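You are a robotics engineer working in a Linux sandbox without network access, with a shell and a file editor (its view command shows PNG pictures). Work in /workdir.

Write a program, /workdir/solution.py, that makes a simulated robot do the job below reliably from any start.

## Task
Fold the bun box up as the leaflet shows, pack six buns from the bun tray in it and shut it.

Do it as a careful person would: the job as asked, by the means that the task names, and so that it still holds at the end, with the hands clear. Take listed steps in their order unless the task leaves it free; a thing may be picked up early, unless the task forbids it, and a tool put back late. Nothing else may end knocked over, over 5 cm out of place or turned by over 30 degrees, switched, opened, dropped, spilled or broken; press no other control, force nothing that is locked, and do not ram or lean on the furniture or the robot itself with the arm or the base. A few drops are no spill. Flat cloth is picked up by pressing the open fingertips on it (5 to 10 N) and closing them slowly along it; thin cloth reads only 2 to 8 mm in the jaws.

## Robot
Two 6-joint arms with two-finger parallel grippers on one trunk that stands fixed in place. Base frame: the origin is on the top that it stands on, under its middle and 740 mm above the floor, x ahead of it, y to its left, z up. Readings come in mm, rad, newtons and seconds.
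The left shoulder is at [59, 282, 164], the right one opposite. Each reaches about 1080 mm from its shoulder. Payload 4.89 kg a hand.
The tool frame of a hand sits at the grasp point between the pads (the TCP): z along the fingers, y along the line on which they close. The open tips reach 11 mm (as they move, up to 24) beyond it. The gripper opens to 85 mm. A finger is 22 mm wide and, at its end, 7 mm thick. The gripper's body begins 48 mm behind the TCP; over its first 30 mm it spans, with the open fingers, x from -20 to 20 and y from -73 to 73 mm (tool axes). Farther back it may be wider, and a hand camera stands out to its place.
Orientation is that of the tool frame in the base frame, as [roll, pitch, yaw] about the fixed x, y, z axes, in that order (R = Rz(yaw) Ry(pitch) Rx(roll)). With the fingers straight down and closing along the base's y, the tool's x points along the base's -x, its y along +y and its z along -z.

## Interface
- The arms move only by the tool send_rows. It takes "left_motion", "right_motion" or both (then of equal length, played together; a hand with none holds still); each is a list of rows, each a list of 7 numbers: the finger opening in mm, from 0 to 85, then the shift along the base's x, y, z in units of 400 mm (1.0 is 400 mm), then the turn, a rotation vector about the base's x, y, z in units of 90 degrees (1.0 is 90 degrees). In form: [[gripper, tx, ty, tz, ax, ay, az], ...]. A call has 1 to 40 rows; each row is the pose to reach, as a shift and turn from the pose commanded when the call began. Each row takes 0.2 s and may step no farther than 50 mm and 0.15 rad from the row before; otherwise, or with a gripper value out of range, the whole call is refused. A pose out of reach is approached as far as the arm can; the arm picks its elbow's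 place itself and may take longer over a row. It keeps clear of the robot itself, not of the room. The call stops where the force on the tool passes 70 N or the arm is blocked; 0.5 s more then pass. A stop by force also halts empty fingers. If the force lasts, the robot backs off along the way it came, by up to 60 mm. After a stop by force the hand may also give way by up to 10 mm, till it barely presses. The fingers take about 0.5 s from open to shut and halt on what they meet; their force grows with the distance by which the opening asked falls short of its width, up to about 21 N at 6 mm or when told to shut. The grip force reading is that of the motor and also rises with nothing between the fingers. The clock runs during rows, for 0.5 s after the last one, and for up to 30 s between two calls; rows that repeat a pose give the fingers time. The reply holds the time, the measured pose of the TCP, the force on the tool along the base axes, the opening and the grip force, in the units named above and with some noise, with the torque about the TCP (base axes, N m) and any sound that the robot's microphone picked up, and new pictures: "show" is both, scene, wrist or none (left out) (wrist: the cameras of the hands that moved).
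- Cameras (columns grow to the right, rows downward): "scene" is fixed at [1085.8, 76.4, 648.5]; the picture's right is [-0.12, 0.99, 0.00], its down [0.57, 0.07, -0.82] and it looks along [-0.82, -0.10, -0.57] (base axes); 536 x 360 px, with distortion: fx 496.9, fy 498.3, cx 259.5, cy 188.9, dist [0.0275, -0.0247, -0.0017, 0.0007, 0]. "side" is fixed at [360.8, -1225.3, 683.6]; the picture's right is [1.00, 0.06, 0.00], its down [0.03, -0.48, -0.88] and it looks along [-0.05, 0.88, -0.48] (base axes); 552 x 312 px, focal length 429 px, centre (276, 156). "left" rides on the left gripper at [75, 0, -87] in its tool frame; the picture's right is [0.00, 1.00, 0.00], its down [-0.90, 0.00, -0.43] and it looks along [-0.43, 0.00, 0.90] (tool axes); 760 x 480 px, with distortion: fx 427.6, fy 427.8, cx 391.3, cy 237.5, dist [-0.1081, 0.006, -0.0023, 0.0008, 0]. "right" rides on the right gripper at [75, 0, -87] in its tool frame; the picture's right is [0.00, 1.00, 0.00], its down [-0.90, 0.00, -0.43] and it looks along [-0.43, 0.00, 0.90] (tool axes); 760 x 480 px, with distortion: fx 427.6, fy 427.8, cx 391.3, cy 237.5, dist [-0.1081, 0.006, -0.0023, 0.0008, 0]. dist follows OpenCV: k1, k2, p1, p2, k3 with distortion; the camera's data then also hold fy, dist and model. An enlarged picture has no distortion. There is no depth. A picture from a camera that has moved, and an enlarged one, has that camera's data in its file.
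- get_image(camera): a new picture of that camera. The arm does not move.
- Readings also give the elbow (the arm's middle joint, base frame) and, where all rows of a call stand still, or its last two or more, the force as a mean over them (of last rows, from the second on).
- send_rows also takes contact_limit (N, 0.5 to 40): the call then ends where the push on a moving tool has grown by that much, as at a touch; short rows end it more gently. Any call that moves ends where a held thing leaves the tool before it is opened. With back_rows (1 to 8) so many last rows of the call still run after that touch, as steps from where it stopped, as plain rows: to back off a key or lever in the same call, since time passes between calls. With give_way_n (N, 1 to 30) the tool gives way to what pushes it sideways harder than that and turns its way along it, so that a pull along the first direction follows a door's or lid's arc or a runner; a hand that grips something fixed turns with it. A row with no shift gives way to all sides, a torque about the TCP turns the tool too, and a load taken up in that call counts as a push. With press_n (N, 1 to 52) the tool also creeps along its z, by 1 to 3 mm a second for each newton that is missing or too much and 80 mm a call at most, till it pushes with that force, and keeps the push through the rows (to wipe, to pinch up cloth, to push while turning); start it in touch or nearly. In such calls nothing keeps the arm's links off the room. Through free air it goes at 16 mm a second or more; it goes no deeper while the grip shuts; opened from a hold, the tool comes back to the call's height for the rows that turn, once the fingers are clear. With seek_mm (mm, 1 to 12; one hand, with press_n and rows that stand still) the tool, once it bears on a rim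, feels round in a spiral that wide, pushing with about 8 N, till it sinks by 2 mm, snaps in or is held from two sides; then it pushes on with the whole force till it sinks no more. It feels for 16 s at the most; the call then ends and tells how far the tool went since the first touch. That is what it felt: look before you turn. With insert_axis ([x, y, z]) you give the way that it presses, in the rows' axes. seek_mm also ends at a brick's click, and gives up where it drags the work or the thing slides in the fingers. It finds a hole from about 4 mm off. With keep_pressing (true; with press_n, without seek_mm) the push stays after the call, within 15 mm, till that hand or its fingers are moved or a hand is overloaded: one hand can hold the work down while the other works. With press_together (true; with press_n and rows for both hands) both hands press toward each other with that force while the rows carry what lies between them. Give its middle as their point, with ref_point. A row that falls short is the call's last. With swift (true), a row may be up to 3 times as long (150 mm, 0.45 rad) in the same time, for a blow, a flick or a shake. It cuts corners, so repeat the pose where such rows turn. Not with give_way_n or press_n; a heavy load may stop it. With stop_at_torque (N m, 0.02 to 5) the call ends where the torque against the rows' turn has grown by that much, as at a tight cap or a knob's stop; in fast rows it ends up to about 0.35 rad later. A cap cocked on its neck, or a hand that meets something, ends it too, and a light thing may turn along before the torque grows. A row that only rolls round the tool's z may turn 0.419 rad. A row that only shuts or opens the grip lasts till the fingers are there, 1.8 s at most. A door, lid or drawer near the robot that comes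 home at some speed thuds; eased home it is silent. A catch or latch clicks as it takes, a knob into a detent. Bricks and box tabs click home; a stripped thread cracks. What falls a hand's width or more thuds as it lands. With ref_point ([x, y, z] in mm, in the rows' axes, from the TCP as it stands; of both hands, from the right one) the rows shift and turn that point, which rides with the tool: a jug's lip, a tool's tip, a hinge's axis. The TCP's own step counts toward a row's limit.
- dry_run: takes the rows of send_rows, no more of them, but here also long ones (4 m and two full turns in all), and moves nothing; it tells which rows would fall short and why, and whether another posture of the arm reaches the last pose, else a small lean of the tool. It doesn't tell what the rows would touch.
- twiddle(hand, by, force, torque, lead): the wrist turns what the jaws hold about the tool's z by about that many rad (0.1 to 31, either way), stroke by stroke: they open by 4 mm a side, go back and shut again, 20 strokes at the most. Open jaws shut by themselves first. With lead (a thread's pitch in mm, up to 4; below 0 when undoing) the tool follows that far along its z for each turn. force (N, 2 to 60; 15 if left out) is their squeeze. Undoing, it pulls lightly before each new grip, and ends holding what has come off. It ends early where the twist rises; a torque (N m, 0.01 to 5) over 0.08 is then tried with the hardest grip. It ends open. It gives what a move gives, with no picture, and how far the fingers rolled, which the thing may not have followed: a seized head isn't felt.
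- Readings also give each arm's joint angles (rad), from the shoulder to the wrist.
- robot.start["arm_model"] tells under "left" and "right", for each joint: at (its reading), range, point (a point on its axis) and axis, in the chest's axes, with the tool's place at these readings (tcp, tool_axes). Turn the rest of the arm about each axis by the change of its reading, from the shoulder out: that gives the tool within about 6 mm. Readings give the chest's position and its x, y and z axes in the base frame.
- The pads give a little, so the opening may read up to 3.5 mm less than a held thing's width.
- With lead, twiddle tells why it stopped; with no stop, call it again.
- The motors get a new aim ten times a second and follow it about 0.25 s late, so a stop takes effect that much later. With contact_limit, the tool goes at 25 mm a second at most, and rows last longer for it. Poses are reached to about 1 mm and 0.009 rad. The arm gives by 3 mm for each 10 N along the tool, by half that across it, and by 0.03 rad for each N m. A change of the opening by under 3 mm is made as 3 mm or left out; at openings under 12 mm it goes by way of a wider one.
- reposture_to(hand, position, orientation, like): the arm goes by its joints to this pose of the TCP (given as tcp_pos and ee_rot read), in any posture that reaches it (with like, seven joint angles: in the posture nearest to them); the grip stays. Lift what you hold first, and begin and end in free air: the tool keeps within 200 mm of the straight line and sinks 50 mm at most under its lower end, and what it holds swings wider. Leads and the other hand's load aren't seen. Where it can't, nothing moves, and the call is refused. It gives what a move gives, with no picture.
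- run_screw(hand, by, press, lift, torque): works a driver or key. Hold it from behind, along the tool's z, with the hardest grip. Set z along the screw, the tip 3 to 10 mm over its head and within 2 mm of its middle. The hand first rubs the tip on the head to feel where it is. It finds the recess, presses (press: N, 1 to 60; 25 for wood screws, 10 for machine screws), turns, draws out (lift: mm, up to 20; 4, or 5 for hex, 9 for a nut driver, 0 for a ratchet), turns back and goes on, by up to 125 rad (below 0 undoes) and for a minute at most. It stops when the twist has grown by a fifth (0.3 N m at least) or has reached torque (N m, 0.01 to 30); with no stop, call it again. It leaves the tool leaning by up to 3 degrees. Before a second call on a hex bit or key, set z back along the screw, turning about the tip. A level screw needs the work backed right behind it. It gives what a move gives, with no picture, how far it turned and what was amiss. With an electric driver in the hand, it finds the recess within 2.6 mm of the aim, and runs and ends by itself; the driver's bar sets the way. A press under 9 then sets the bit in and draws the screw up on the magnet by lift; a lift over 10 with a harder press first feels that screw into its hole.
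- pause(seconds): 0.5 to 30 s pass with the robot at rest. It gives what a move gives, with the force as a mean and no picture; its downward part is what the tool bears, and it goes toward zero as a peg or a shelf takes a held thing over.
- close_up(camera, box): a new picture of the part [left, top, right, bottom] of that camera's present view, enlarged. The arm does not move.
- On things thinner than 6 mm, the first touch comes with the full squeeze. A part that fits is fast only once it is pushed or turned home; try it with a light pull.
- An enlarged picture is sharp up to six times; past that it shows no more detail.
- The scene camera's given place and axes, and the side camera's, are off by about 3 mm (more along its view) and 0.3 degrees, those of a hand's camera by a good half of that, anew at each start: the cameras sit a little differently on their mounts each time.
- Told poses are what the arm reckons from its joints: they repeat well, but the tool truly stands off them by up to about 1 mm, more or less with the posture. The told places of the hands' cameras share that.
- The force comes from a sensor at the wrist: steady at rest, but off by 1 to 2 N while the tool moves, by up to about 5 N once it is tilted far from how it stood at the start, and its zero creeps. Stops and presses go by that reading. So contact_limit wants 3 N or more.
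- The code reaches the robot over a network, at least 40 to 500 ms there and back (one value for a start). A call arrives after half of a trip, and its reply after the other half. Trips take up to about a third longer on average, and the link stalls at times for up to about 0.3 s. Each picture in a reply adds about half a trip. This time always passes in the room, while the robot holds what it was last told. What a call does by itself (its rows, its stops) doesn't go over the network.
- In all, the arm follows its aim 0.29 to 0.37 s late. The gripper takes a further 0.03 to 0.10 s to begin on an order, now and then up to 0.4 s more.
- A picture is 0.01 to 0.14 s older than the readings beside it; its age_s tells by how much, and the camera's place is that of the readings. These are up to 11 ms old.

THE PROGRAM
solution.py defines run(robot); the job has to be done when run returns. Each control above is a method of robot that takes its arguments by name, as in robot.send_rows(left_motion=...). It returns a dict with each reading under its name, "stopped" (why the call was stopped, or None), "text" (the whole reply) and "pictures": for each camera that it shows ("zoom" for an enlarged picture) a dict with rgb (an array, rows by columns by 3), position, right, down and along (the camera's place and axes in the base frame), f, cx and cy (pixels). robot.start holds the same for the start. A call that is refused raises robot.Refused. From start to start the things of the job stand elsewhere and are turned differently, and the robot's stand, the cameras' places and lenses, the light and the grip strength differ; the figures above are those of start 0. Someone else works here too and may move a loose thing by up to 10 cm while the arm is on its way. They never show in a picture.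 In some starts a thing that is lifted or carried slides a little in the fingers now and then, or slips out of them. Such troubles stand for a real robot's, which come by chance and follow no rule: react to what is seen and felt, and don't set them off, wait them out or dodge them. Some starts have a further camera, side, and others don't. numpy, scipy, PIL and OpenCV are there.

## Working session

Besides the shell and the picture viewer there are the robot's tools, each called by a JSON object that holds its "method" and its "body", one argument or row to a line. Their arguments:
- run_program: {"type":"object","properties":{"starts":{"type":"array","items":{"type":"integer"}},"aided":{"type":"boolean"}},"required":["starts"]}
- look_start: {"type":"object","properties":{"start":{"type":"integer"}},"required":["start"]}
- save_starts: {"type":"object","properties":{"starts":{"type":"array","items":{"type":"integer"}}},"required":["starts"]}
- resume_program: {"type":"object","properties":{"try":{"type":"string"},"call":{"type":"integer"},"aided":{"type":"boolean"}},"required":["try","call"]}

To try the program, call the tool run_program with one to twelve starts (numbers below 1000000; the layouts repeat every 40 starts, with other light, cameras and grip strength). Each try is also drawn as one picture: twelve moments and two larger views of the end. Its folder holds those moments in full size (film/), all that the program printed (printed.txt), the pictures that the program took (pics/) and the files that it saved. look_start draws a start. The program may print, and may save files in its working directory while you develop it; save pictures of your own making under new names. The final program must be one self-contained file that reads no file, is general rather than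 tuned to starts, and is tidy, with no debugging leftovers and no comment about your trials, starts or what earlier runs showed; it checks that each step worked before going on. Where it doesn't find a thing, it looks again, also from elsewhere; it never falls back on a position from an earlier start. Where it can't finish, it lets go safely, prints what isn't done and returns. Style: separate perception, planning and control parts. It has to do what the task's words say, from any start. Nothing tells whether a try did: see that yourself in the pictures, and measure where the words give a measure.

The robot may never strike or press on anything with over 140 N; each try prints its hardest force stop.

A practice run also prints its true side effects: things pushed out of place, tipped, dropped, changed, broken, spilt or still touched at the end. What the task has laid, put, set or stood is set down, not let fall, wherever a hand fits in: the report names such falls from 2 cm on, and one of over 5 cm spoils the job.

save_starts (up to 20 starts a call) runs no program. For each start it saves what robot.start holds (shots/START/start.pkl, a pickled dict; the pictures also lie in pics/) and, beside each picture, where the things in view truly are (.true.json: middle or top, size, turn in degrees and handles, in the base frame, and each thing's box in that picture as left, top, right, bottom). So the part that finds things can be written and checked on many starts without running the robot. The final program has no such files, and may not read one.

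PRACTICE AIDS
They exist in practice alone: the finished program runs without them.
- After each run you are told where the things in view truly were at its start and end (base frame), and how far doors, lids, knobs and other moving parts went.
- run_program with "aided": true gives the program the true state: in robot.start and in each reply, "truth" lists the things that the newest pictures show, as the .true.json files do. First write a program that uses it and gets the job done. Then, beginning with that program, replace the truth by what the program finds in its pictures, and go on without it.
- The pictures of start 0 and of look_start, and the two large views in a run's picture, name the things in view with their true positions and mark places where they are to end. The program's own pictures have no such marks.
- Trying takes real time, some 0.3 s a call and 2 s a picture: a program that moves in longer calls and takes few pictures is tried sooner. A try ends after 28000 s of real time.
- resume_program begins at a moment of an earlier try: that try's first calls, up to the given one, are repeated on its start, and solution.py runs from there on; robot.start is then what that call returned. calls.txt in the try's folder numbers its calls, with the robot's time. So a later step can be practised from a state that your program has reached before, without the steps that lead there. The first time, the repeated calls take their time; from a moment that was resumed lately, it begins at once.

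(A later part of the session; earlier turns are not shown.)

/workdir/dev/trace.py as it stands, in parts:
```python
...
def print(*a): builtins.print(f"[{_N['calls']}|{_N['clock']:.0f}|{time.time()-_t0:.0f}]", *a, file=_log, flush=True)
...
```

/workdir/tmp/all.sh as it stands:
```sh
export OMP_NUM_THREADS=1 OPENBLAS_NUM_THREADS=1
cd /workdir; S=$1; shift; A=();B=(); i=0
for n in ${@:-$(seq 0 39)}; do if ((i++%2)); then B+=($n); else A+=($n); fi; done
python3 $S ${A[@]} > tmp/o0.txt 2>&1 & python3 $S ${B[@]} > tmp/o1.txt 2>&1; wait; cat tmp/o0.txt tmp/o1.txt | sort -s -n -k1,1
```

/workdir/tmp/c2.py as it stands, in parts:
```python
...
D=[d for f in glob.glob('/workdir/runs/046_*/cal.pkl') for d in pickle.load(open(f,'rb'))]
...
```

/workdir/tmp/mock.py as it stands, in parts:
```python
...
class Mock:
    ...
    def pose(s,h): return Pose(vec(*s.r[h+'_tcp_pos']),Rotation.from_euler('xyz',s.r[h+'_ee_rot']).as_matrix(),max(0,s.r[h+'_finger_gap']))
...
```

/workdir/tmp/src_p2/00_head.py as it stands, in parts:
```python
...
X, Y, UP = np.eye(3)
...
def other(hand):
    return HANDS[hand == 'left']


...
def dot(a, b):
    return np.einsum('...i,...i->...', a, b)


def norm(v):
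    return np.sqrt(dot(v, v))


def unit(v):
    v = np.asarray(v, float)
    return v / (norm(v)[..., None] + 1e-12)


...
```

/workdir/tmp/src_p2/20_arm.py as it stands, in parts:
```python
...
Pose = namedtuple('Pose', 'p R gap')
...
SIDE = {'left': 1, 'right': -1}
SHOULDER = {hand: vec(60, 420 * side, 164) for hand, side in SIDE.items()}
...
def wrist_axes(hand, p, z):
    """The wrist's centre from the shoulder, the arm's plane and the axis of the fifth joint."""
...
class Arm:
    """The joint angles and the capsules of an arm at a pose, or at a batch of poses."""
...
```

```bash
cd /workdir && sed -n 10,14p runs/055_start221/calls.txt | cut -c1-300; ls tmp/*.py | tr '\n' ' '; ls runs | grep 046; ls runs/046*/ | head -20; ls dev
```

```text
10 8.8 s get_image
11 9.1 s get_image
12 44.5 s send_rows
13 46.0 s send_rows
14 46.9 s send_rows
tmp/L.py tmp/P.py tmp/c1.py tmp/c2.py tmp/c3.py tmp/c4.py tmp/c5.py tmp/chk.py tmp/d1.py tmp/ed.py tmp/f1.py tmp/f2.py tmp/f3.py tmp/f4.py tmp/f5.py tmp/f6.py tmp/f7.py tmp/fit2.py tmp/fit3.py tmp/fit4.py tmp/fitcol.py tmp/geo.py tmp/hand.py tmp/l1.py tmp/l2.py tmp/l3.py tmp/lay.py tmp/lay2.py tmp/lf.py tmp/lg1.py tmp/lg2.py tmp/mock.py tmp/mont.py tmp/p1.py tmp/p2.py tmp/p3.py tmp/p4.py tmp/p5.py tmp/p6.py tmp/t1.py tmp/t10.py tmp/t11.py tmp/t12.py tmp/t13.py tmp/t14.py tmp/t15.py tmp/t2.py tmp/t3.py tmp/t4.py tmp/t5.py tmp/t6.py tmp/t7.py tmp/t8.py tmp/t9.py tmp/t_arm.py tmp/vis.py 046_start2
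046_start29
046_start6
046_start8
runs/046_start2/:
cal.pkl
calls.txt
film
film.png
pics
printed.txt
solution.py

runs/046_start29/:
cal.pkl
calls.txt
film
film.png
pics
printed.txt
solution.py

runs/046_start6/:
cal.pkl
e1.py
e10.py
e11.py
e12.py
e13.py
e14.py
e15.py
e16.py
e17.py
e18.py
e19.py
e2.py
e20.py
e21.py
e22.py
e23.py
e24.py
e25.py
e3.py
e30.py
e31.py
e32.py
e33.py
e4.py
e40.py
e5.py
e6.py
e7.py
e8.py
e9.py
kin.py
lib.py
log.py
ops.py
ops2.py
s1.py
s2.py
trace.py
```

```bash
cd /workdir && cat dev/e33.py; for f in c3 c4 c5; do echo "--- $f"; cat tmp/$f.py; done | cut -c1-260
```

```text
def _truth(arms, tag):
    T = {}; box = None; job = _N['job']
    for cam in ('scene', 'side', 'left', 'right'):
        try: r = arms.robot.r.get_image(camera=cam); _N['calls'] += 1
        except Exception: continue
        for t in r.get('truth', []):
            if t['name'] == 'bun box': box = to_local(job.spot, t['centre'])[:2], round(wrap(t['yaw'] - job.spot[2]), 1)
            if 'now' in t and any(k in t['name'] for k in ('wing', 'flap', 'back wall', 'box lid')): T[_short(t['name'])] = t['now']
        if box and 'lid flap' in T and 'back wall' in T: break
    print('T', tag, box, T)
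_wrap(Worker, 'tuck_flap', lambda w, way: (_truth(w.arms, 'before'), print('offset', to_local((0, 0, w.spot[2]), w.offset))), lambda r, t, w, way: _truth(w.arms, 'tucked'))
_wrap(Arms, 'wait', lambda a, s: _truth(a, 'wait'))
MOST_TROUBLES = 0
--- c3
from c2 import *
from scipy.optimize import least_squares
def chain(hand,pose):
    z=pose.R[...,2];wrist,sw,ahead,inward,fifth=wrist_axes(hand,pose.p,z);b=Arm(hand,pose).body
    return np.array([SHOULDER[hand],b.a[3],b.b[3],b.b[5],pose.p,inward,fifth,z,pose.R[:,0],pose.R[:,1]*(pose.gap/85)])
B=[];F=[]
for d,k,w,sh in S:
    h=other(d['s']);P=Pose(*d['P']);st=chain(d['s'],Pose(*d['static']))
    at=lambda i:chain(h,Pose(P.p[0]+(P.p[1]-P.p[0])*i,P.R[0],P.gap[0]))
    if 'other' in w: B.append((at(k-15-sh/4),st))
    elif k==99: F+=[(at(23),st),(at(17),st)]
B,F=np.array(B),np.array(F)
names='sh ua el fa w1 w2 w3 hand cam fin'.split()
x0=dict(sh=[38,150,66],ua=[138,138,55],el=[20,145,60],fa=[7,7,42],w1=[0,110,48],w2=[122,0,41],w3=[255,135,40],hand=[135,60,40],cam=[70,95,20],fin=[50,0,11])
def caps(C,x):
    base,elbow,first,centre,p,n,f,z,xx,y=np.moveaxis(C,1,0);v=x.reshape(-1,3)
    e=[(base+v[0,0]*n,base+v[0,1]*n),(base+v[1,0]*n,elbow+v[1,1]*n),(elbow+v[2,0]*n,elbow+v[2,1]*n),(elbow+v[3,0]*n,first+v[3,1]*n),(first+v[4,0]*n,first+v[4,1]*n),(centre-v[5,0]*f,centre+v[5,1]*f),(p-v[6,0]*z,p-v[6,1]*z),(p-v[7,0]*z,p-v[7,1]*z),(p+v[8,0]*xx-v
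    return as_capsules(e,v[:,2])
def dist(D,x):
    one,two=caps(D[:,0],x),caps(D[:,1],x)
    a,u,b,v=one.a[:,:,None],(one.b-one.a)[:,:,None],two.a[:,None],(two.b-two.a)[:,None];w=a-b
    uu,vv,uv,uw,vw=dot(u,u)+1e-6,dot(v,v)+1e-6,dot(u,v),dot(u,w),dot(v,w)
    s=np.clip((uv*vw-vv*uw)/(1.000001*uu*vv-uv*uv),0,1);t=np.clip((uv*s+vw)/vv,0,1);s=np.clip((uv*t-uw)/uu,0,1)
    return norm(w+s[...,None]*u-t[...,None]*v)-one.r[:,None]-two.r
X0=np.array(list(x0.values()),float).ravel()
def res(x): return np.r_[dist(B,x).min((1,2)),np.minimum(dist(F,x).min((1,2)),0),(x-X0)/15]
if __name__=='__main__':
  x=X0
  for sc in(6,2): x=least_squares(res,x,loss='soft_l1',f_scale=sc,max_nfev=25,diff_step=None).x
  print({n:v for n,v in zip(names,x.reshape(-1,3))})
  G=dist(B,x);r=collections.defaultdict(list)
  for g in G: i,j=np.unravel_index(g.argmin(),g.shape);r[tuple(sorted((names[i],names[j])))].append(g.min())
  for k,v in sorted(r.items(),key=lambda x:-len(x[1])): print(k,len(v),np.percentile(v,[0,10,50,90,100]))
  print(np.percentile(dist(F,x).min((1,2)),[0,1,5,10,50]));np.save('x.npy',x)
--- c4
from c3 import *
import c3
M=np.zeros((10,10));M[7:,7:]=999
def dm(D,x): return dist(D,x)+M
def res(x): return np.r_[dm(B,x).min((1,2)),np.minimum(dm(F,x).min((1,2)),0),(x-X0)/20]
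for init in (dict(hand=[110,80,55],cam=[60,95,35],fin=[50,20,25]),dict(hand=[100,100,62],cam=[80,95,25],fin=[40,0,20],w3=[242,150,40])):
  X0=np.array(list({**x0,**init}.values()),float).ravel();x=X0
  for sc in(6,2): x=least_squares(res,x,loss='soft_l1',f_scale=sc,max_nfev=25).x
  print({n:v for n,v in zip(names,x.reshape(-1,3))})
  G=dm(B,x);r=collections.defaultdict(list)
  for g in G: i,j=np.unravel_index(g.argmin(),g.shape);r[tuple(sorted((names[i],names[j])))].append(g.min())
  for k,v in sorted(r.items(),key=lambda x:-len(x[1]))[:16]: print(k,len(v),np.percentile(v,[0,10,50,90,100]))
  print(np.percentile(G.min((1,2)),[0,1,10,50,90,99,100]),np.percentile(dm(F,x).min((1,2)),[0,1,5,10,50]))
--- c5
from c2 import *
from scipy.optimize import least_squares
def G_of(h,P,st,s):
    one,two=Arm(h,P).body,Arm(s,st).body
    a,u,b,v=one.a[:,None],(one.b-one.a)[:,None],two.a[None],(two.b-two.a)[None];w=a-b
    uu,vv,uv,uw,vw=dot(u,u)+1e-6,dot(v,v)+1e-6,dot(u,v),dot(u,w),dot(v,w)
    s=np.clip((uv*vw-vv*uw)/(1.000001*uu*vv-uv*uv),0,1);t=np.clip((uv*s+vw)/vv,0,1);s=np.clip((uv*t-uw)/uu,0,1)
    return norm(w+s[...,None]*u-t[...,None]*v)-one.r[:,None]-two.r
B=[];F=[];body=[]
for d,k,w,sh in S:
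    h=other(d['s']);P=Pose(*d['P']);at=lambda i:Pose(P.p[0]+(P.p[1]-P.p[0])*i,P.R[0],P.gap[0])
    if 'other' in w: B.append(G_of(h,at(k-15-sh/4),Pose(*d['static']),d['s']))
    elif k==99: F+=[G_of(h,at(i),Pose(*d['static']),d['s']) for i in(23,18,13)]
    elif 'body' in w:
        A=Arm(h,at(k-15-sh/4));body.append((float(A.own_margin())-6,float(clearance(some(A.body,slice(2,None)),grown(MAST,10))),float(clearance(some(A.body,slice(2,None)),grown(PEDESTAL[d['s']],20))),float(G_of(h,at(k-15-sh/4),Pose(*d['static']),d['s']).min())
B,F=np.array(B),np.array(F)
def EX(x):
    e=np.r_[x[:7],np.zeros(6)];p=np.r_[np.zeros(7),x[7],x[8],x[9],x[9],x[10],x[10]];link=np.arange(13)<7
    return e[:,None]+e+link[:,None]*p+p[:,None]*link
H=np.zeros((13,13));H[7:,7:]=999
def res(x): 
    b=(B-EX(x)+H).min((1,2));return np.r_[np.where(b>0,b*2,b),np.minimum((F-EX(x)+H).min((1,2)),0)*.5,x/10]
x=least_squares(res,np.r_[20,20,20,10,10,0,0,20,0,0,0.],loss='soft_l1',f_scale=4).x;print(x)
for x in (x,np.r_[18,24,36,8,12,0,0,24,-4,0,0]):
  G=B-EX(x)+H;r=collections.defaultdict(list)
  for g in G: i,j=np.unravel_index(g.argmin(),g.shape);r[tuple(sorted((N[i].rstrip('12') if i>8 else N[i],N[j].rstrip('12') if j>8 else N[j])))].append(g.min())
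  for k,v in sorted(r.items(),key=lambda x:-len(x[1])):
    if max(v)>7 or len(v)>50: print(k,len(v),np.percentile(v,[0,10,50,90,100]))
  print(np.percentile(G.min((1,2)),[0,1,10,50,90,97,99,100]))
body=np.array(body);m=body.min(1);print(np.percentile(m,[0,10,50,90,100]));print(body[np.argsort(-m)[:12]])
```

```bash
cd /workdir && cat tmp/c2.py | cut -c1-300; cat dev/e32.py | cut -c1-220; cd tmp; OMP_NUM_THREADS=1 python3 - <<'E'
from c2 import *
print(len(S),collections.Counter(w for d,k,w,sh in S))
E
```

```text
from P import *
import collections
N='sh ua el fa w1 w2 body palm cam k1 k2 f1 f2'.split()
D=[d for f in glob.glob('/workdir/runs/046_*/cal.pkl') for d in pickle.load(open(f,'rb'))]
def pair(A,B): return np.array([[float(clearance(some(A,[i]),some(B,[j]))) for j in range(len(B.r))] for i in range(len(A.r))])
why=collections.Counter();S=[]
for d in D:
    ms=re.findall(r'\(row (\d+): (.*?); short by ([\d.]+)',d['text']);k=min([int(m[0]) for m in ms],default=99)
    w=[m for m in ms if int(m[0])==k];why[(k<=15,k==99,w and w[0][1] or d['text'][:30])]+=1
    if k>15: S.append((d,k,w and w[0][1] or '',w and float(w[0][2])))
if __name__=='__main__':
  for k,v in why.items(): print(k,v)
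  print(D[5]['text'][:500])
  r=collections.defaultdict(list)
  for d,k,w,sh in S:
    if 'other' not in w: continue
    h=other(d['s']);P=Pose(*d['P']);A=Arm(h,rows_of(P,k-15)).body;B=Arm(d['s'],Pose(*d['static'])).body
    G=pair(A,B);i,j=np.unravel_index(G.argmin(),G.shape);r[N[i][:4].rstrip('12') if i>8 else N[i],N[j].rstrip('12') if j>8 else N[j]].append(G.min())
  for k,v in sorted(r.items(),key=lambda x:-len(x[1])): print(k,len(v),np.percentile(v,[0,25,50,75,100]))
def _truth(arms, tag, keys=('front wall', 'top', 'inner', 'wing', 'flap', 'back wall', 'box lid', 'side')):
    T = {}
    for cam in ('scene', 'side'):
        try: r = arms.robot.r.get_image(camera=cam); _N['calls'] += 1
        except Exception: continue
        T.update({_short(t['name']): t['now'] for t in r.get('truth', []) if 'now' in t and t['name'].startswith('bun box') and any(k in t['name'] for k in keys) and abs(t['now']) > .05})
    print('T', tag, T)
_wrap(Worker, 'bear_on_edge', None, lambda r, t, w, way: _truth(w.arms, 'borne'))
_wrap(Worker, 'snap_in', lambda w, way: _truth(w.arms, 'tucked'), lambda r, t, w, way: _truth(w.arms, 'snapped'))
MOST_TROUBLES = 2
1728 Counter({'the arm would meet the other arm': 1214, '': 410, "the arm would meet the robot's body": 103, "the arm can't take that pose from this posture": 1})
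```

```bash
cd /workdir/tmp && cat > c6.py <<'E'
from c2 import *
from scipy.optimize import least_squares
def frames(hand,pose):
    z=pose.R[...,2];wrist,sw,ahead,n,f=wrist_axes(hand,pose.p,z);b=Arm(hand,pose).body
    base,elbow,first,centre=SHOULDER[hand],b.a[3],b.b[3],b.b[5]
    u,v=unit(elbow-base),unit(first-elbow);s=SIDE[hand]
    return np.array([[base,n,UP,ahead],[base,n,u,s*np.cross(n,u)],[elbow,n,v,s*np.cross(n,v)],[first,n,f,s*np.cross(n,f)],[centre,f,z,s*np.cross(f,z)],[pose.p,z,pose.R[:,0],pose.R[:,1]]])
B=[];F=[]
for d,k,w,sh in S:
    h=other(d['s']);P=Pose(*d['P']);st=frames(d['s'],Pose(*d['static']))
    at=lambda i:frames(h,Pose(P.p[0]+(P.p[1]-P.p[0])*i,P.R[0],P.gap[0]))
    if 'other' in w: B.append((at(k-15-min(sh/4,1)),st))
    elif k==99: F+=[(at(23),st)]
B,F=np.array(B),np.array(F)
def dist(D,links,x):
    v=x.reshape(-1,5);fr=D[:,:,links]
    A=fr[...,0,:]+v[:,0,None]*fr[...,1,:]+v[:,1,None]*fr[...,2,:];E=fr[...,0,:]+v[:,2,None]*fr[...,1,:]+v[:,3,None]*fr[...,2,:]
    a,u,b,w2=A[:,0,:,None],(E-A)[:,0,:,None],A[:,1,None],(E-A)[:,1,None];w=a-b
    uu,vv,uv,uw,vw=dot(u,u)+1e-6,dot(w2,w2)+1e-6,dot(u,w2),dot(u,w),dot(w2,w)
    s=np.clip((uv*vw-vv*uw)/(1.000001*uu*vv-uv*uv),0,1);t=np.clip((uv*s+vw)/vv,0,1);s=np.clip((uv*t-uw)/uu,0,1)
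    return norm(w+s[...,None]*u-t[...,None]*w2)-v[:,4,None]-v[:,4]
M={'chain':dict(sh=(0,0,0,138,0,70),ua=(1,138,0,7,425,75),fa=(2,7,0,7,392,55),w1=(3,0,0,133,0,50),w2=(4,-100,0,0,0,42),w3=(5,-242,0,-142,0,42),h=(5,-142,0,-60,0,45)),
 'geoms':dict(sh=(0,38,0,150,0,85),ua=(1,138,0,138,425,75),el=(2,20,0,145,0,95),fa=(2,7,0,7,392,54),w1=(3,0,0,110,0,62),w2=(4,-122,0,0,0,41),w3=(5,-255,0,-135,0,44),h=(5,-100,0,-70,0,45))}
def fit(name,m):
    names=list(m);links=[v[0] for v in m.values()];X0=np.array([v[1:] for v in m.values()],float).ravel()
    res=lambda x:np.r_[dist(B,links,x).min((1,2)),np.minimum(dist(F,links,x).min((1,2)),0),(x-X0)/40]
    x=X0
    for sc in(6,2): x=least_squares(res,x,loss='soft_l1',f_scale=sc,max_nfev=20).x
    print(name,{n:v for n,v in zip(names,x.reshape(-1,5))})
    G=dist(B,links,x);r=collections.defaultdict(list)
    for g in G: i,j=np.unravel_index(g.argmin(),g.shape);r[tuple(sorted((names[i],names[j])))].append(g.min())
    for k,v in sorted(r.items(),key=lambda x:-len(x[1]))[:14]: print('  ',k,len(v),np.percentile(v,[0,10,50,90,100]))
    print(np.percentile(G.min((1,2)),[0,1,10,50,90,99,100]),np.percentile(dist(F,links,x).min((1,2)),[0,1,5,10,50]))
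    return x
if __name__=='__main__':
    n=list(M)[int(sys.argv[1])];fit(n,M[n])
E
cd ..; timeout 550 bash tmp/all.sh tmp/c6.py 0 1 >/dev/null; cat tmp/o0.txt tmp/o1.txt
```

```text
chain {'sh': array([  1.5, -38.6, 153.5,  19.9,  83.2]), 'ua': array([-19.3,  38.2, 167.8, 410.3,  80.7]), 'fa': array([ 17. ,  -6.7,   1.9, 399.8,  63.5]), 'w1': array([-45.6,  10.8, 147.2, -36.5,  24.3]), 'w2': array([-122.1,    3.2,    3.8,   -4.7,   38.9]), 'w3': array([-276.2,    1.2, -102.1,   -3.5,   39. ]), 'h': array([-102.5,   97.7,   74.3,  -11.2,    0.9])}
   ('w2', 'w3') 342 [-7.5 -2.9  0.1 16.1 36. ]
   ('w3', 'w3') 284 [-16.9  -5.1   0.4  15.2  35.1]
   ('w1', 'w3') 179 [-7.6 -2.8  0.2  4.7 17. ]
   ('h', 'w3') 141 [-29.3  -7.9   3.1  13.9  29.3]
   ('w2', 'w2') 53 [-4.4 -3.5 -1.1  0.4  5.5]
   ('h', 'w2') 53 [-2.3  0.4  7.4 13.3 19.9]
   ('w1', 'w2') 36 [-8.6 -2.8 -1.   0.9  2.9]
   ('fa', 'h') 33 [-15.5  -6.5   3.   13.3  18.8]
   ('fa', 'w3') 32 [-10.2  -7.4   1.1  20.2  32.5]
   ('fa', 'w2') 17 [-6.4 -6.2 -2.1 -0.6  3. ]
   ('ua', 'w3') 12 [-23.5 -20.6   0.1  11.7  18.6]
   ('h', 'sh') 8 [-14.8 -11.6   0.    0.5   0.5]
   ('h', 'w1') 7 [-15.7  -7.8   3.2  17.6  22.5]
   ('sh', 'w3') 6 [-5.8 -4.2  4.  12.3 16.2]
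[-29.3 -15.7  -3.8   0.3  13.4  29.1  36. ] [-34.9 -31.  -22.8 -15.5   5.7]
geoms {'sh': array([ 51. ,  56.3, 128. ,   9.5,  91.7]), 'ua': array([192.1,  -2.5, 171.8, 426.6,  40.5]), 'el': array([166.5,  13.7, 119.9,   9.6,  89.1]), 'fa': array([ 19.5,  -5.2,   2.5, 393.5,  64.4]), 'w1': array([ 10.8,  18.8, 118.3,  -9.2,  54.4]), 'w2': array([-126.3,   -0.4,    0. ,    3.2,   38.9]), 'w3': array([-274.8,    0.8, -177.1,   -0.4,   39.9]), 'h': array([-86.1,  83.2, -80.6, -45.5,  14.4])}
   ('w2', 'w3') 377 [-8.2 -3.8 -0.2  3.7 19. ]
   ('w3', 'w3') 311 [-6.9 -3.2 -0.3 18.8 48.3]
   ('h', 'w3') 276 [-17.3  -6.4   2.6  36.1  51.9]
   ('w1', 'w3') 52 [-8.8 -5.8 -0.3  3.  32.8]
   ('h', 'w2') 36 [-5.6  0.   9.  36.1 47.9]
   ('h', 'w1') 36 [-9.9 -4.7  5.3 32.1 45. ]
   ('fa', 'h') 34 [-10.3  -7.4   0.7  34.   47.5]
   ('fa', 'w3') 19 [-12.3  -6.3  -0.6   6.6  18.1]
   ('h', 'h') 15 [-25.8 -19.2  -1.5   5.3  31.7]
   ('fa', 'w1') 10 [-9.3 -5.2 -0.9 23.1 23.7]
   ('el', 'w3') 8 [-18.2  -8.    0.5   7.1  10.8]
   ('fa', 'w2') 7 [-15.8  -8.6  -3.    6.5  15.7]
   ('h', 'sh') 6 [-11.9  -7.6  -0.7  16.8  17.7]
   ('w1', 'w2') 6 [-7.  -5.7 -4.1 -0.6  2.4]
[-25.8 -11.3  -4.5   0.2  15.2  48.3  51.9] [-30.3 -22.  -14.8  -9.6  11.6]
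```

```bash
cd /workdir && wc -l src/*.py && ls runs | tail -20
```

```text
    88 src/00_head.py
    68 src/10_box.py
   187 src/20_arm.py
   220 src/30_view.py
   137 src/32_room.py
   141 src/40_room.py
   321 src/42_ways.py
   295 src/44_plan.py
   121 src/46_route.py
   136 src/50_arms.py
   176 src/52_skills.py
   406 src/60_job.py
  2296 total
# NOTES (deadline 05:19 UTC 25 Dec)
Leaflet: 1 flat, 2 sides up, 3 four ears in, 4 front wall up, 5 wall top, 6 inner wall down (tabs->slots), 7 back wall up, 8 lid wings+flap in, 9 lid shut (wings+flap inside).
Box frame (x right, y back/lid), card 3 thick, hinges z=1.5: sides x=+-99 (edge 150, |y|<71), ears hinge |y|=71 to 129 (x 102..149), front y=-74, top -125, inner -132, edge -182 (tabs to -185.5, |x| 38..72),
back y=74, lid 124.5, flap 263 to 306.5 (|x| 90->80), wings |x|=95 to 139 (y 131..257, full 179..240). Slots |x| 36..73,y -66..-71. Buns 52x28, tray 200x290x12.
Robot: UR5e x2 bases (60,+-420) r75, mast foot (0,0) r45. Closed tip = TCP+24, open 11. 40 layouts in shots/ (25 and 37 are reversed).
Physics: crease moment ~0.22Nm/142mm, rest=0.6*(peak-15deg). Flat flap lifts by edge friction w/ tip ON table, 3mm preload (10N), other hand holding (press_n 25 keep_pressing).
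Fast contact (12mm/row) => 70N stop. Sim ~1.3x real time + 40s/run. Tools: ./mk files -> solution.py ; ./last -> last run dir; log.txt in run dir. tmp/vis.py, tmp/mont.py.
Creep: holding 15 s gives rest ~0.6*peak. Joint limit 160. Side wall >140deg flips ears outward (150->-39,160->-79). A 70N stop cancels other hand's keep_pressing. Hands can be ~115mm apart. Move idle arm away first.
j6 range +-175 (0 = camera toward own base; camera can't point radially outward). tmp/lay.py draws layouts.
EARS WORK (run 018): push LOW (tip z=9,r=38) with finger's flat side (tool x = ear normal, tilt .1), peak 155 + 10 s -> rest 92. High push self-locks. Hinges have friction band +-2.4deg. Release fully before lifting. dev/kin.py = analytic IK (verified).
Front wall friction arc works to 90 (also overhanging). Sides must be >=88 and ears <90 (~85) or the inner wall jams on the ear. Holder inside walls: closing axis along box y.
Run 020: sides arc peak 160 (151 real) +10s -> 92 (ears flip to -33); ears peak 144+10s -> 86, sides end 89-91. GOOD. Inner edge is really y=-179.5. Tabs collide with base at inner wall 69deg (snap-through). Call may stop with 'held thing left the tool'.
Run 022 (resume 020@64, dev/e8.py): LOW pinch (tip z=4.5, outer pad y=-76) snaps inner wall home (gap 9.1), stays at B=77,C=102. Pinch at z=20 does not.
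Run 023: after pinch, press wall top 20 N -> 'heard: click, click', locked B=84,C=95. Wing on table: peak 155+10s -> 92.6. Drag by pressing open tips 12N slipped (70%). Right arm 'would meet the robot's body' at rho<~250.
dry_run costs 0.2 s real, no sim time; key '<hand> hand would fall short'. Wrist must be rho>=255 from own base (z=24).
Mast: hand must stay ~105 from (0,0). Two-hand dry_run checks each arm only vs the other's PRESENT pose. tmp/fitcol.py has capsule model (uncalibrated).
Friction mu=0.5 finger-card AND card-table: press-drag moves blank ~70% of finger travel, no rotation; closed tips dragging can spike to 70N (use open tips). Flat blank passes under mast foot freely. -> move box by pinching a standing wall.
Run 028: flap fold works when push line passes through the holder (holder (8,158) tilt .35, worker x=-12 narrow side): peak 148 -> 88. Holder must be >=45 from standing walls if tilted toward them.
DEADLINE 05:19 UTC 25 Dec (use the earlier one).
053_start10
053_start12
053_start13
053_start18
053_start2
053_start5
053_start9
054_start0
055_start200
055_start202
055_start203
055_start205
055_start207
055_start210
055_start212
055_start220
055_start221
055_start225
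055_start228
055_start237
```

```bash
cd /workdir && cat src/00_head.py src/10_box.py src/20_arm.py
```

```text
"""Folds the bun box up, packs six buns in it and shuts it.

Lengths are in mm and angles in degrees. The parts, in this order: the models of the box and
the arms, perception, planning, control, and the job that ties them together.
"""
import copy
import itertools
import re
from collections import Counter, namedtuple

import cv2
import numpy as np
from scipy.sparse import csr_matrix
from scipy.sparse.csgraph import dijkstra
from scipy.spatial.transform import Rotation

X, Y, UP = np.eye(3)
DOWN = -UP
HANDS = ('left', 'right')


class Trouble(Exception):
    """A step did not go as planned."""


class NoRoom(Trouble):
    """The planner finds no way."""


class Blocked(Trouble):
    """The arms' controller will not go there."""


def other(hand):
    return HANDS[hand == 'left']


def sin(degrees):
    return np.sin(np.radians(degrees))


def cos(degrees):
    return np.cos(np.radians(degrees))


def wrap(degrees):
    return (degrees + 180) % 360 - 180


def vec(*values):
    return np.array(values, float)


def dot(a, b):
    return np.einsum('...i,...i->...', a, b)


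def norm(v):
    return np.sqrt(dot(v, v))


def unit(v):
    v = np.asarray(v, float)
    return v / (norm(v)[..., None] + 1e-12)


def turn(axis, degrees):
    return Rotation.from_rotvec(unit(axis) * np.radians(degrees)).as_matrix()


def heading(degrees):
    return np.stack([cos(degrees), sin(degrees), 0 * np.asarray(degrees)], -1)


def yaw_matrix(degrees):
    x = heading(degrees)
    return np.stack([x, np.cross(UP, x), np.broadcast_to(UP, x.shape)], -1)


def to_world(spot, points):
    """Points of a frame that lies on the table at spot (x, y, yaw), in the base frame."""
    return np.asarray(points, float) @ yaw_matrix(spot[2]).T + vec(spot[0], spot[1], 0)


def to_local(spot, points):
    return (np.asarray(points, float) - vec(spot[0], spot[1], 0)) @ yaw_matrix(spot[2])


# ---------------------------------------------------------------- model: the things of the job

# The box frame lies under the middle of the box's floor, with y toward the lid. A panel turns up
# about the line that lies `hinge` along `out` in the flat blank.
Panel = namedtuple('Panel', 'parent out hinge outline')

CARD = 3
BUN_RADIUS, BUN_LEVEL = 26, 23  # of its body, and the height at which it shows widest
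TRAY_HALF = vec(100, 145)
TRAY_PLACES = np.array([(x, y, 0) for x in (-45, 45) for y in (-90, 0, 90)], float)
LEAFLET_HALF_WIDTH, LEAFLET_LENGTH, LEAFLET_LEAN = 210, 300, 28
SIDES = {'left': -1, 'right': 1}
ENDS = {'front': -1, 'back': 1}


def symmetric(*half):
    return np.array(half + tuple((-x, y) for x, y in half[::-1]), float)


def blank_panels():
    panels = {
        'floor': Panel(None, Y, 0, symmetric((99, -74), (99, 74))),
        'front': Panel('floor', -Y, 74, symmetric((99, -125), (99, -74))),
        'rim': Panel('front', -Y, 125, symmetric((97, -132), (97, -125))),
        'inner': Panel('rim', -Y, 132, symmetric((94.5, -179.5), (97, -132))),
        'back': Panel('floor', Y, 74, symmetric((99, 74), (99, 124.5))),
        'lid': Panel('back', Y, 124.5, symmetric((95.5, 124.5), (95.5, 263))),
        'flap': Panel('lid', Y, 263, symmetric((90, 263), (78.5, 305.5))),
    }
    for side, sx in SIDES.items():
        panels[f'{side} wall'] = Panel('floor', sx * X, 99, vec(sx, 1) * vec(
            (99, -71), (150.5, -71), (150.5, 71), (99, 71)))
        panels[f'{side} wing'] = Panel('lid', sx * X, 95, vec(sx, 1) * vec(
            (95, 130), (120, 147), (138.5, 177), (138.5, 240), (95, 257)))
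        for end, sy in ENDS.items():
            panels[f'{side} {end} ear'] = Panel(f'{side} wall', sy * Y, 71, vec(sx, sy) * vec(
                (103, 71), (149, 71), (149, 113), (138, 129.5), (103, 129.5)))
    return panels


PANELS = blank_panels()


def panel_frames(folds):
    """For each panel, the turn and shift that take it from the flat blank to its place."""
    frames = {}
    for name, (parent, out, hinge, _) in PANELS.items():
        R, t = frames.get(parent, (np.eye(3), np.zeros(3)))
        if folds.get(name):
            own, pivot = turn(np.cross(out, UP), folds[name]), out * hinge + UP * CARD / 2
            R, t = R @ own, t + R @ (pivot - own @ pivot)
        frames[name] = R, t
    return frames


def on_panel(frame, points, level=CARD / 2):
    R, t = frame
    return np.asarray(points) @ R[:, :2].T + level * R[:, 2] + t


def along_outline(outline, step):
    """Points along a polygon, and its direction at each."""
    points, ways = [], []
    for a, b in zip(outline, np.roll(outline, -1, 0)):
        count = max(1, round(norm(b - a) / step))
        points += [a + (b - a) * (i + 0.5) / count for i in range(count)]
        ways += [unit(b - a)] * count
    return np.array(points), np.array(ways)
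# ---------------------------------------------------------------- model: the arms

Pose = namedtuple('Pose', 'p R gap')
Capsules = namedtuple('Capsules', 'a b r')

SIDE = {'left': 1, 'right': -1}
SHOULDER = {hand: vec(60, 420 * side, 164) for hand, side in SIDE.items()}
UPPER_ARM, FOREARM, WRIST_OFFSET, WRIST_LINK, WRIST_TO_TCP = 425, 392.2, 133.3, 100, 242
CAMERA_TILT = 25.5

# The capsules of an arm: shoulder, upper arm, elbow, forearm, two wrist links, and from HAND on
# the hand's body, palm, camera, two knuckles and, from FINGERS on, two fingers.
ARM_RADII = vec(66, 52, 58, 42, 48, 41, 40, 22, 21, 11, 11, 11, 11)
KEPT_FREE = vec(21, 24, 42, 12, 17, 0, 4, 0, 0, 0, 0, 0, 0)  # between the arms, beyond these radii
WRIST, HAND, FINGERS = 4, 6, 11


def capsules(*items):
    a, b, r = zip(*items)
    return Capsules(np.array(a, float), np.array(b, float), np.array(r, float))


def join(*groups):
    return Capsules(*(np.concatenate(field) for field in zip(*groups)))


def some(group, index):
    return Capsules(group.a[..., index, :], group.b[..., index, :], group.r[index])


MAST = capsules(((25, 0, 20), (-200, 0, 900), 22), ((0, 0, 0), (0, 0, 25), 50),
                ((15, 0, 70), (-90, 0, 70), 35))
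PEDESTAL = {hand: capsules((at - 164 * UP, at, 76)) for hand, at in SHOULDER.items()}


def clearance(one, two, extra=0):
    """The least distance between two groups of capsules; both may come in batches."""
    a, u, b, v = (np.asarray(part, np.float32)
                  for part in (one.a, one.b - one.a, two.a, two.b - two.a))

    def pairs(p, q):
        return np.tensordot(p, q, (-1, -1)) if q.ndim == 2 else p @ q.swapaxes(-1, -2)

    uu, vv = dot(u, u)[..., None] + 1e-3, dot(v, v)[..., None, :] + 1e-3
    uv, uw = pairs(u, v), dot(u, a)[..., None] - pairs(u, b)
    vw = pairs(a, v) - dot(v, b)[..., None, :]
    ww = dot(a, a)[..., None] + dot(b, b)[..., None, :] - 2 * pairs(a, b)
    s = np.clip((uv * vw - vv * uw) / (1.00001 * uu * vv - uv * uv), 0, 1)
    t = np.clip((uv * s + vw) / vv, 0, 1)
    s = np.clip((uv * t - uw) / uu, 0, 1)
    apart = np.sqrt(abs(ww + s * (s * uu + 2 * (uw - t * uv)) + t * (t * vv - 2 * vw)))
    return (apart - np.float32(one.r[:, None] + two.r + extra)).min((-1, -2))


def arm_clearance(one, two):
    """The clearance of two arms as their controller sees it; `two` may hold several poses."""
    palm = np.outer(np.arange(len(ARM_RADII)) <= HAND, np.eye(len(ARM_RADII))[HAND + 1]) * 16
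    extra = KEPT_FREE[:, None] + KEPT_FREE + palm + palm.T
    return clearance(one, two, np.tile(extra, len(two.r) // len(ARM_RADII)))


def tip_reach(gap):
    """How far the fingertips stand out beyond the TCP at this opening."""
    return 24 + 57.15 * (np.sqrt(1 - (np.asarray(gap) / 114.3 - 0.0924) ** 2) - 0.9957)


def tool_axes(along, closing):
    z = unit(along)
    y = unit(closing - z * dot(closing, z))
    return np.column_stack([np.cross(y, z), y, z])


def tip_at(point, R, gap=0):
    return Pose(point - R[:, 2] * tip_reach(gap), R, gap)


def shifted(pose, by):
    return pose._replace(p=pose.p + by)


def stack(poses):
    return Pose(*(np.array(field, float) for field in zip(*poses)))


def placed(spot, pose):
    """Poses given in the box frame, in the base frame; a batch of spots adds a first axis."""
    spot = np.asarray(spot, float)
    spot = spot.reshape(spot.shape[:-1] + (1,) * np.ndim(pose.gap) + (3,))
    M = yaw_matrix(spot[..., 2])
    p = dot(M, pose.p[..., None, :]) + spot * vec(1, 1, 0)
    return Pose(p, M @ pose.R, pose.gap + 0 * p[..., 0])


def hand_segments(pose):
    """The two ends of each capsule from HAND on."""
    p, (x, y, z) = pose.p, np.moveaxis(pose.R, -1, 0)
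    gap = np.asarray(pose.gap, float)[..., None]
    wide = gap / 85
    ends = [(p - 255 * z, p - 135 * z), (p - 76 * z - 22 * y, p - 76 * z + 22 * y),
            (p + 82 * x - 98 * z, p + 45 * x - 116 * z)]
    ends += [(p + s * (52 + 13 * wide) * y - (62 + 22 * wide) * z,
              p + s * (22 + 44 * wide) * y - (26 + 12 * wide) * z) for s in (1, -1)]
    ends += [(p + s * (gap / 2 + 4) * y - (45 + 5 * wide) * z,
              p + s * (gap / 2 + 2) * y + (tip_reach(gap) - 10) * z) for s in (1, -1)]
    return ends


def as_capsules(ends, radii):
    return Capsules(*(np.stack(np.broadcast_arrays(*field), -2) for field in zip(*ends)), radii)


def hand_capsules(pose):
    return as_capsules(hand_segments(pose), ARM_RADII[HAND:])


def wrist_axes(hand, p, z):
    """The wrist's centre from the shoulder, the arm's plane and the axis of the fifth joint."""
    side = SIDE[hand]
    wrist = p - WRIST_TO_TCP * z - SHOULDER[hand]
    out = np.maximum(norm(wrist[..., :2]), WRIST_OFFSET + 1)
    swing = np.degrees(np.arctan2(wrist[..., 1], wrist[..., 0])
                       + side * np.arcsin(WRIST_OFFSET / out))
    ahead = heading(swing)
    inward = side * np.cross(ahead, UP)
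    return wrist, swing, ahead, inward, side * unit(np.cross(inward, z))


class Arm:
    """The joint angles and the capsules of an arm at a pose, or at a batch of poses."""

    def __init__(self, hand, pose):
        z, x = pose.R[..., 2], pose.R[..., 0]
        wrist, self.swing, ahead, inward, fifth = wrist_axes(hand, pose.p, z)
        span = wrist - WRIST_LINK * fifth
        far, high = dot(span, ahead), span[..., 2]
        self.bend = np.degrees(np.arccos(np.clip(
            (far ** 2 + high ** 2 - UPPER_ARM ** 2 - FOREARM ** 2) / (2 * UPPER_ARM * FOREARM),
            -1, 1)))
        self.lean = np.degrees(np.arctan2(far, high) - np.arctan2(
            FOREARM * sin(self.bend), UPPER_ARM + FOREARM * cos(self.bend)))
        self.roll = np.degrees(np.arctan2(dot(np.cross(fifth, x), z), -dot(fifth, x)))
        base = SHOULDER[hand]
        elbow = base + UPPER_ARM * (ahead * sin(self.lean)[..., None]
                                    + UP * cos(self.lean)[..., None])
        centre = base + wrist
        first = centre - WRIST_LINK * fifth - WRIST_OFFSET * inward
        ends = [(base + 38 * inward, base + 150 * inward),
                (base + 138 * inward, elbow + 138 * inward),
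                (elbow + 20 * inward, elbow + 145 * inward), (elbow, first),
                (first, first + 110 * inward), (centre - 122 * fifth, centre)]
        self.hand = hand
        self.body = as_capsules(ends + hand_segments(pose), ARM_RADII)

    def own_margin(self):
        """How far the arm is from its joints' ends and from its own pedestal and shoulder."""
        joints = np.minimum.reduce([2 * (168 - abs(self.roll)), 3 * (160 - self.bend),
                                    self.bend - 15, 160 - abs(self.swing)])
        return np.minimum.reduce([
            joints,
            clearance(some(self.body, slice(WRIST, None)), PEDESTAL[self.hand]) - 16,
            clearance(some(self.body, slice(WRIST + 1, None)), some(self.body, slice(2))) - 20])


def rolled(hand, p, z, roll):
    """The tool's axes, given its z and the angle of the last joint."""
    fifth = wrist_axes(hand, p, z)[4]
    x = np.cross(z, fifth) * sin(roll)[..., None] - fifth * cos(roll)[..., None]
    return np.stack([x, np.cross(z, x), z], -1)


def stance_of(hand, pose):
    """A pose as numbers between which the arm moves well.

    They are the TCP's bearing and distance from the shoulder, its height, two tilts and the roll.
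    """
    out = pose.p - SHOULDER[hand]
    bearing = np.degrees(np.arctan2(out[1], out[0]))
    tilts = (pose.R[:, 2] @ yaw_matrix(bearing))[:2]
    return vec(bearing, norm(out[:2]), pose.p[2], *tilts, Arm(hand, pose).roll)


def posed(hand, stances, gap):
    bearing, out, height, ahead, aside, roll = np.moveaxis(stances, -1, 0)
    p = SHOULDER[hand] * (1, 1, 0) + out[..., None] * heading(bearing) + height[..., None] * UP
    z = np.stack([ahead, aside, -np.sqrt(1 - ahead ** 2 - aside ** 2)], -1)
    z = dot(yaw_matrix(bearing), z[..., None, :])
    return Pose(p, rolled(hand, p, z, roll), gap + 0 * roll)
```

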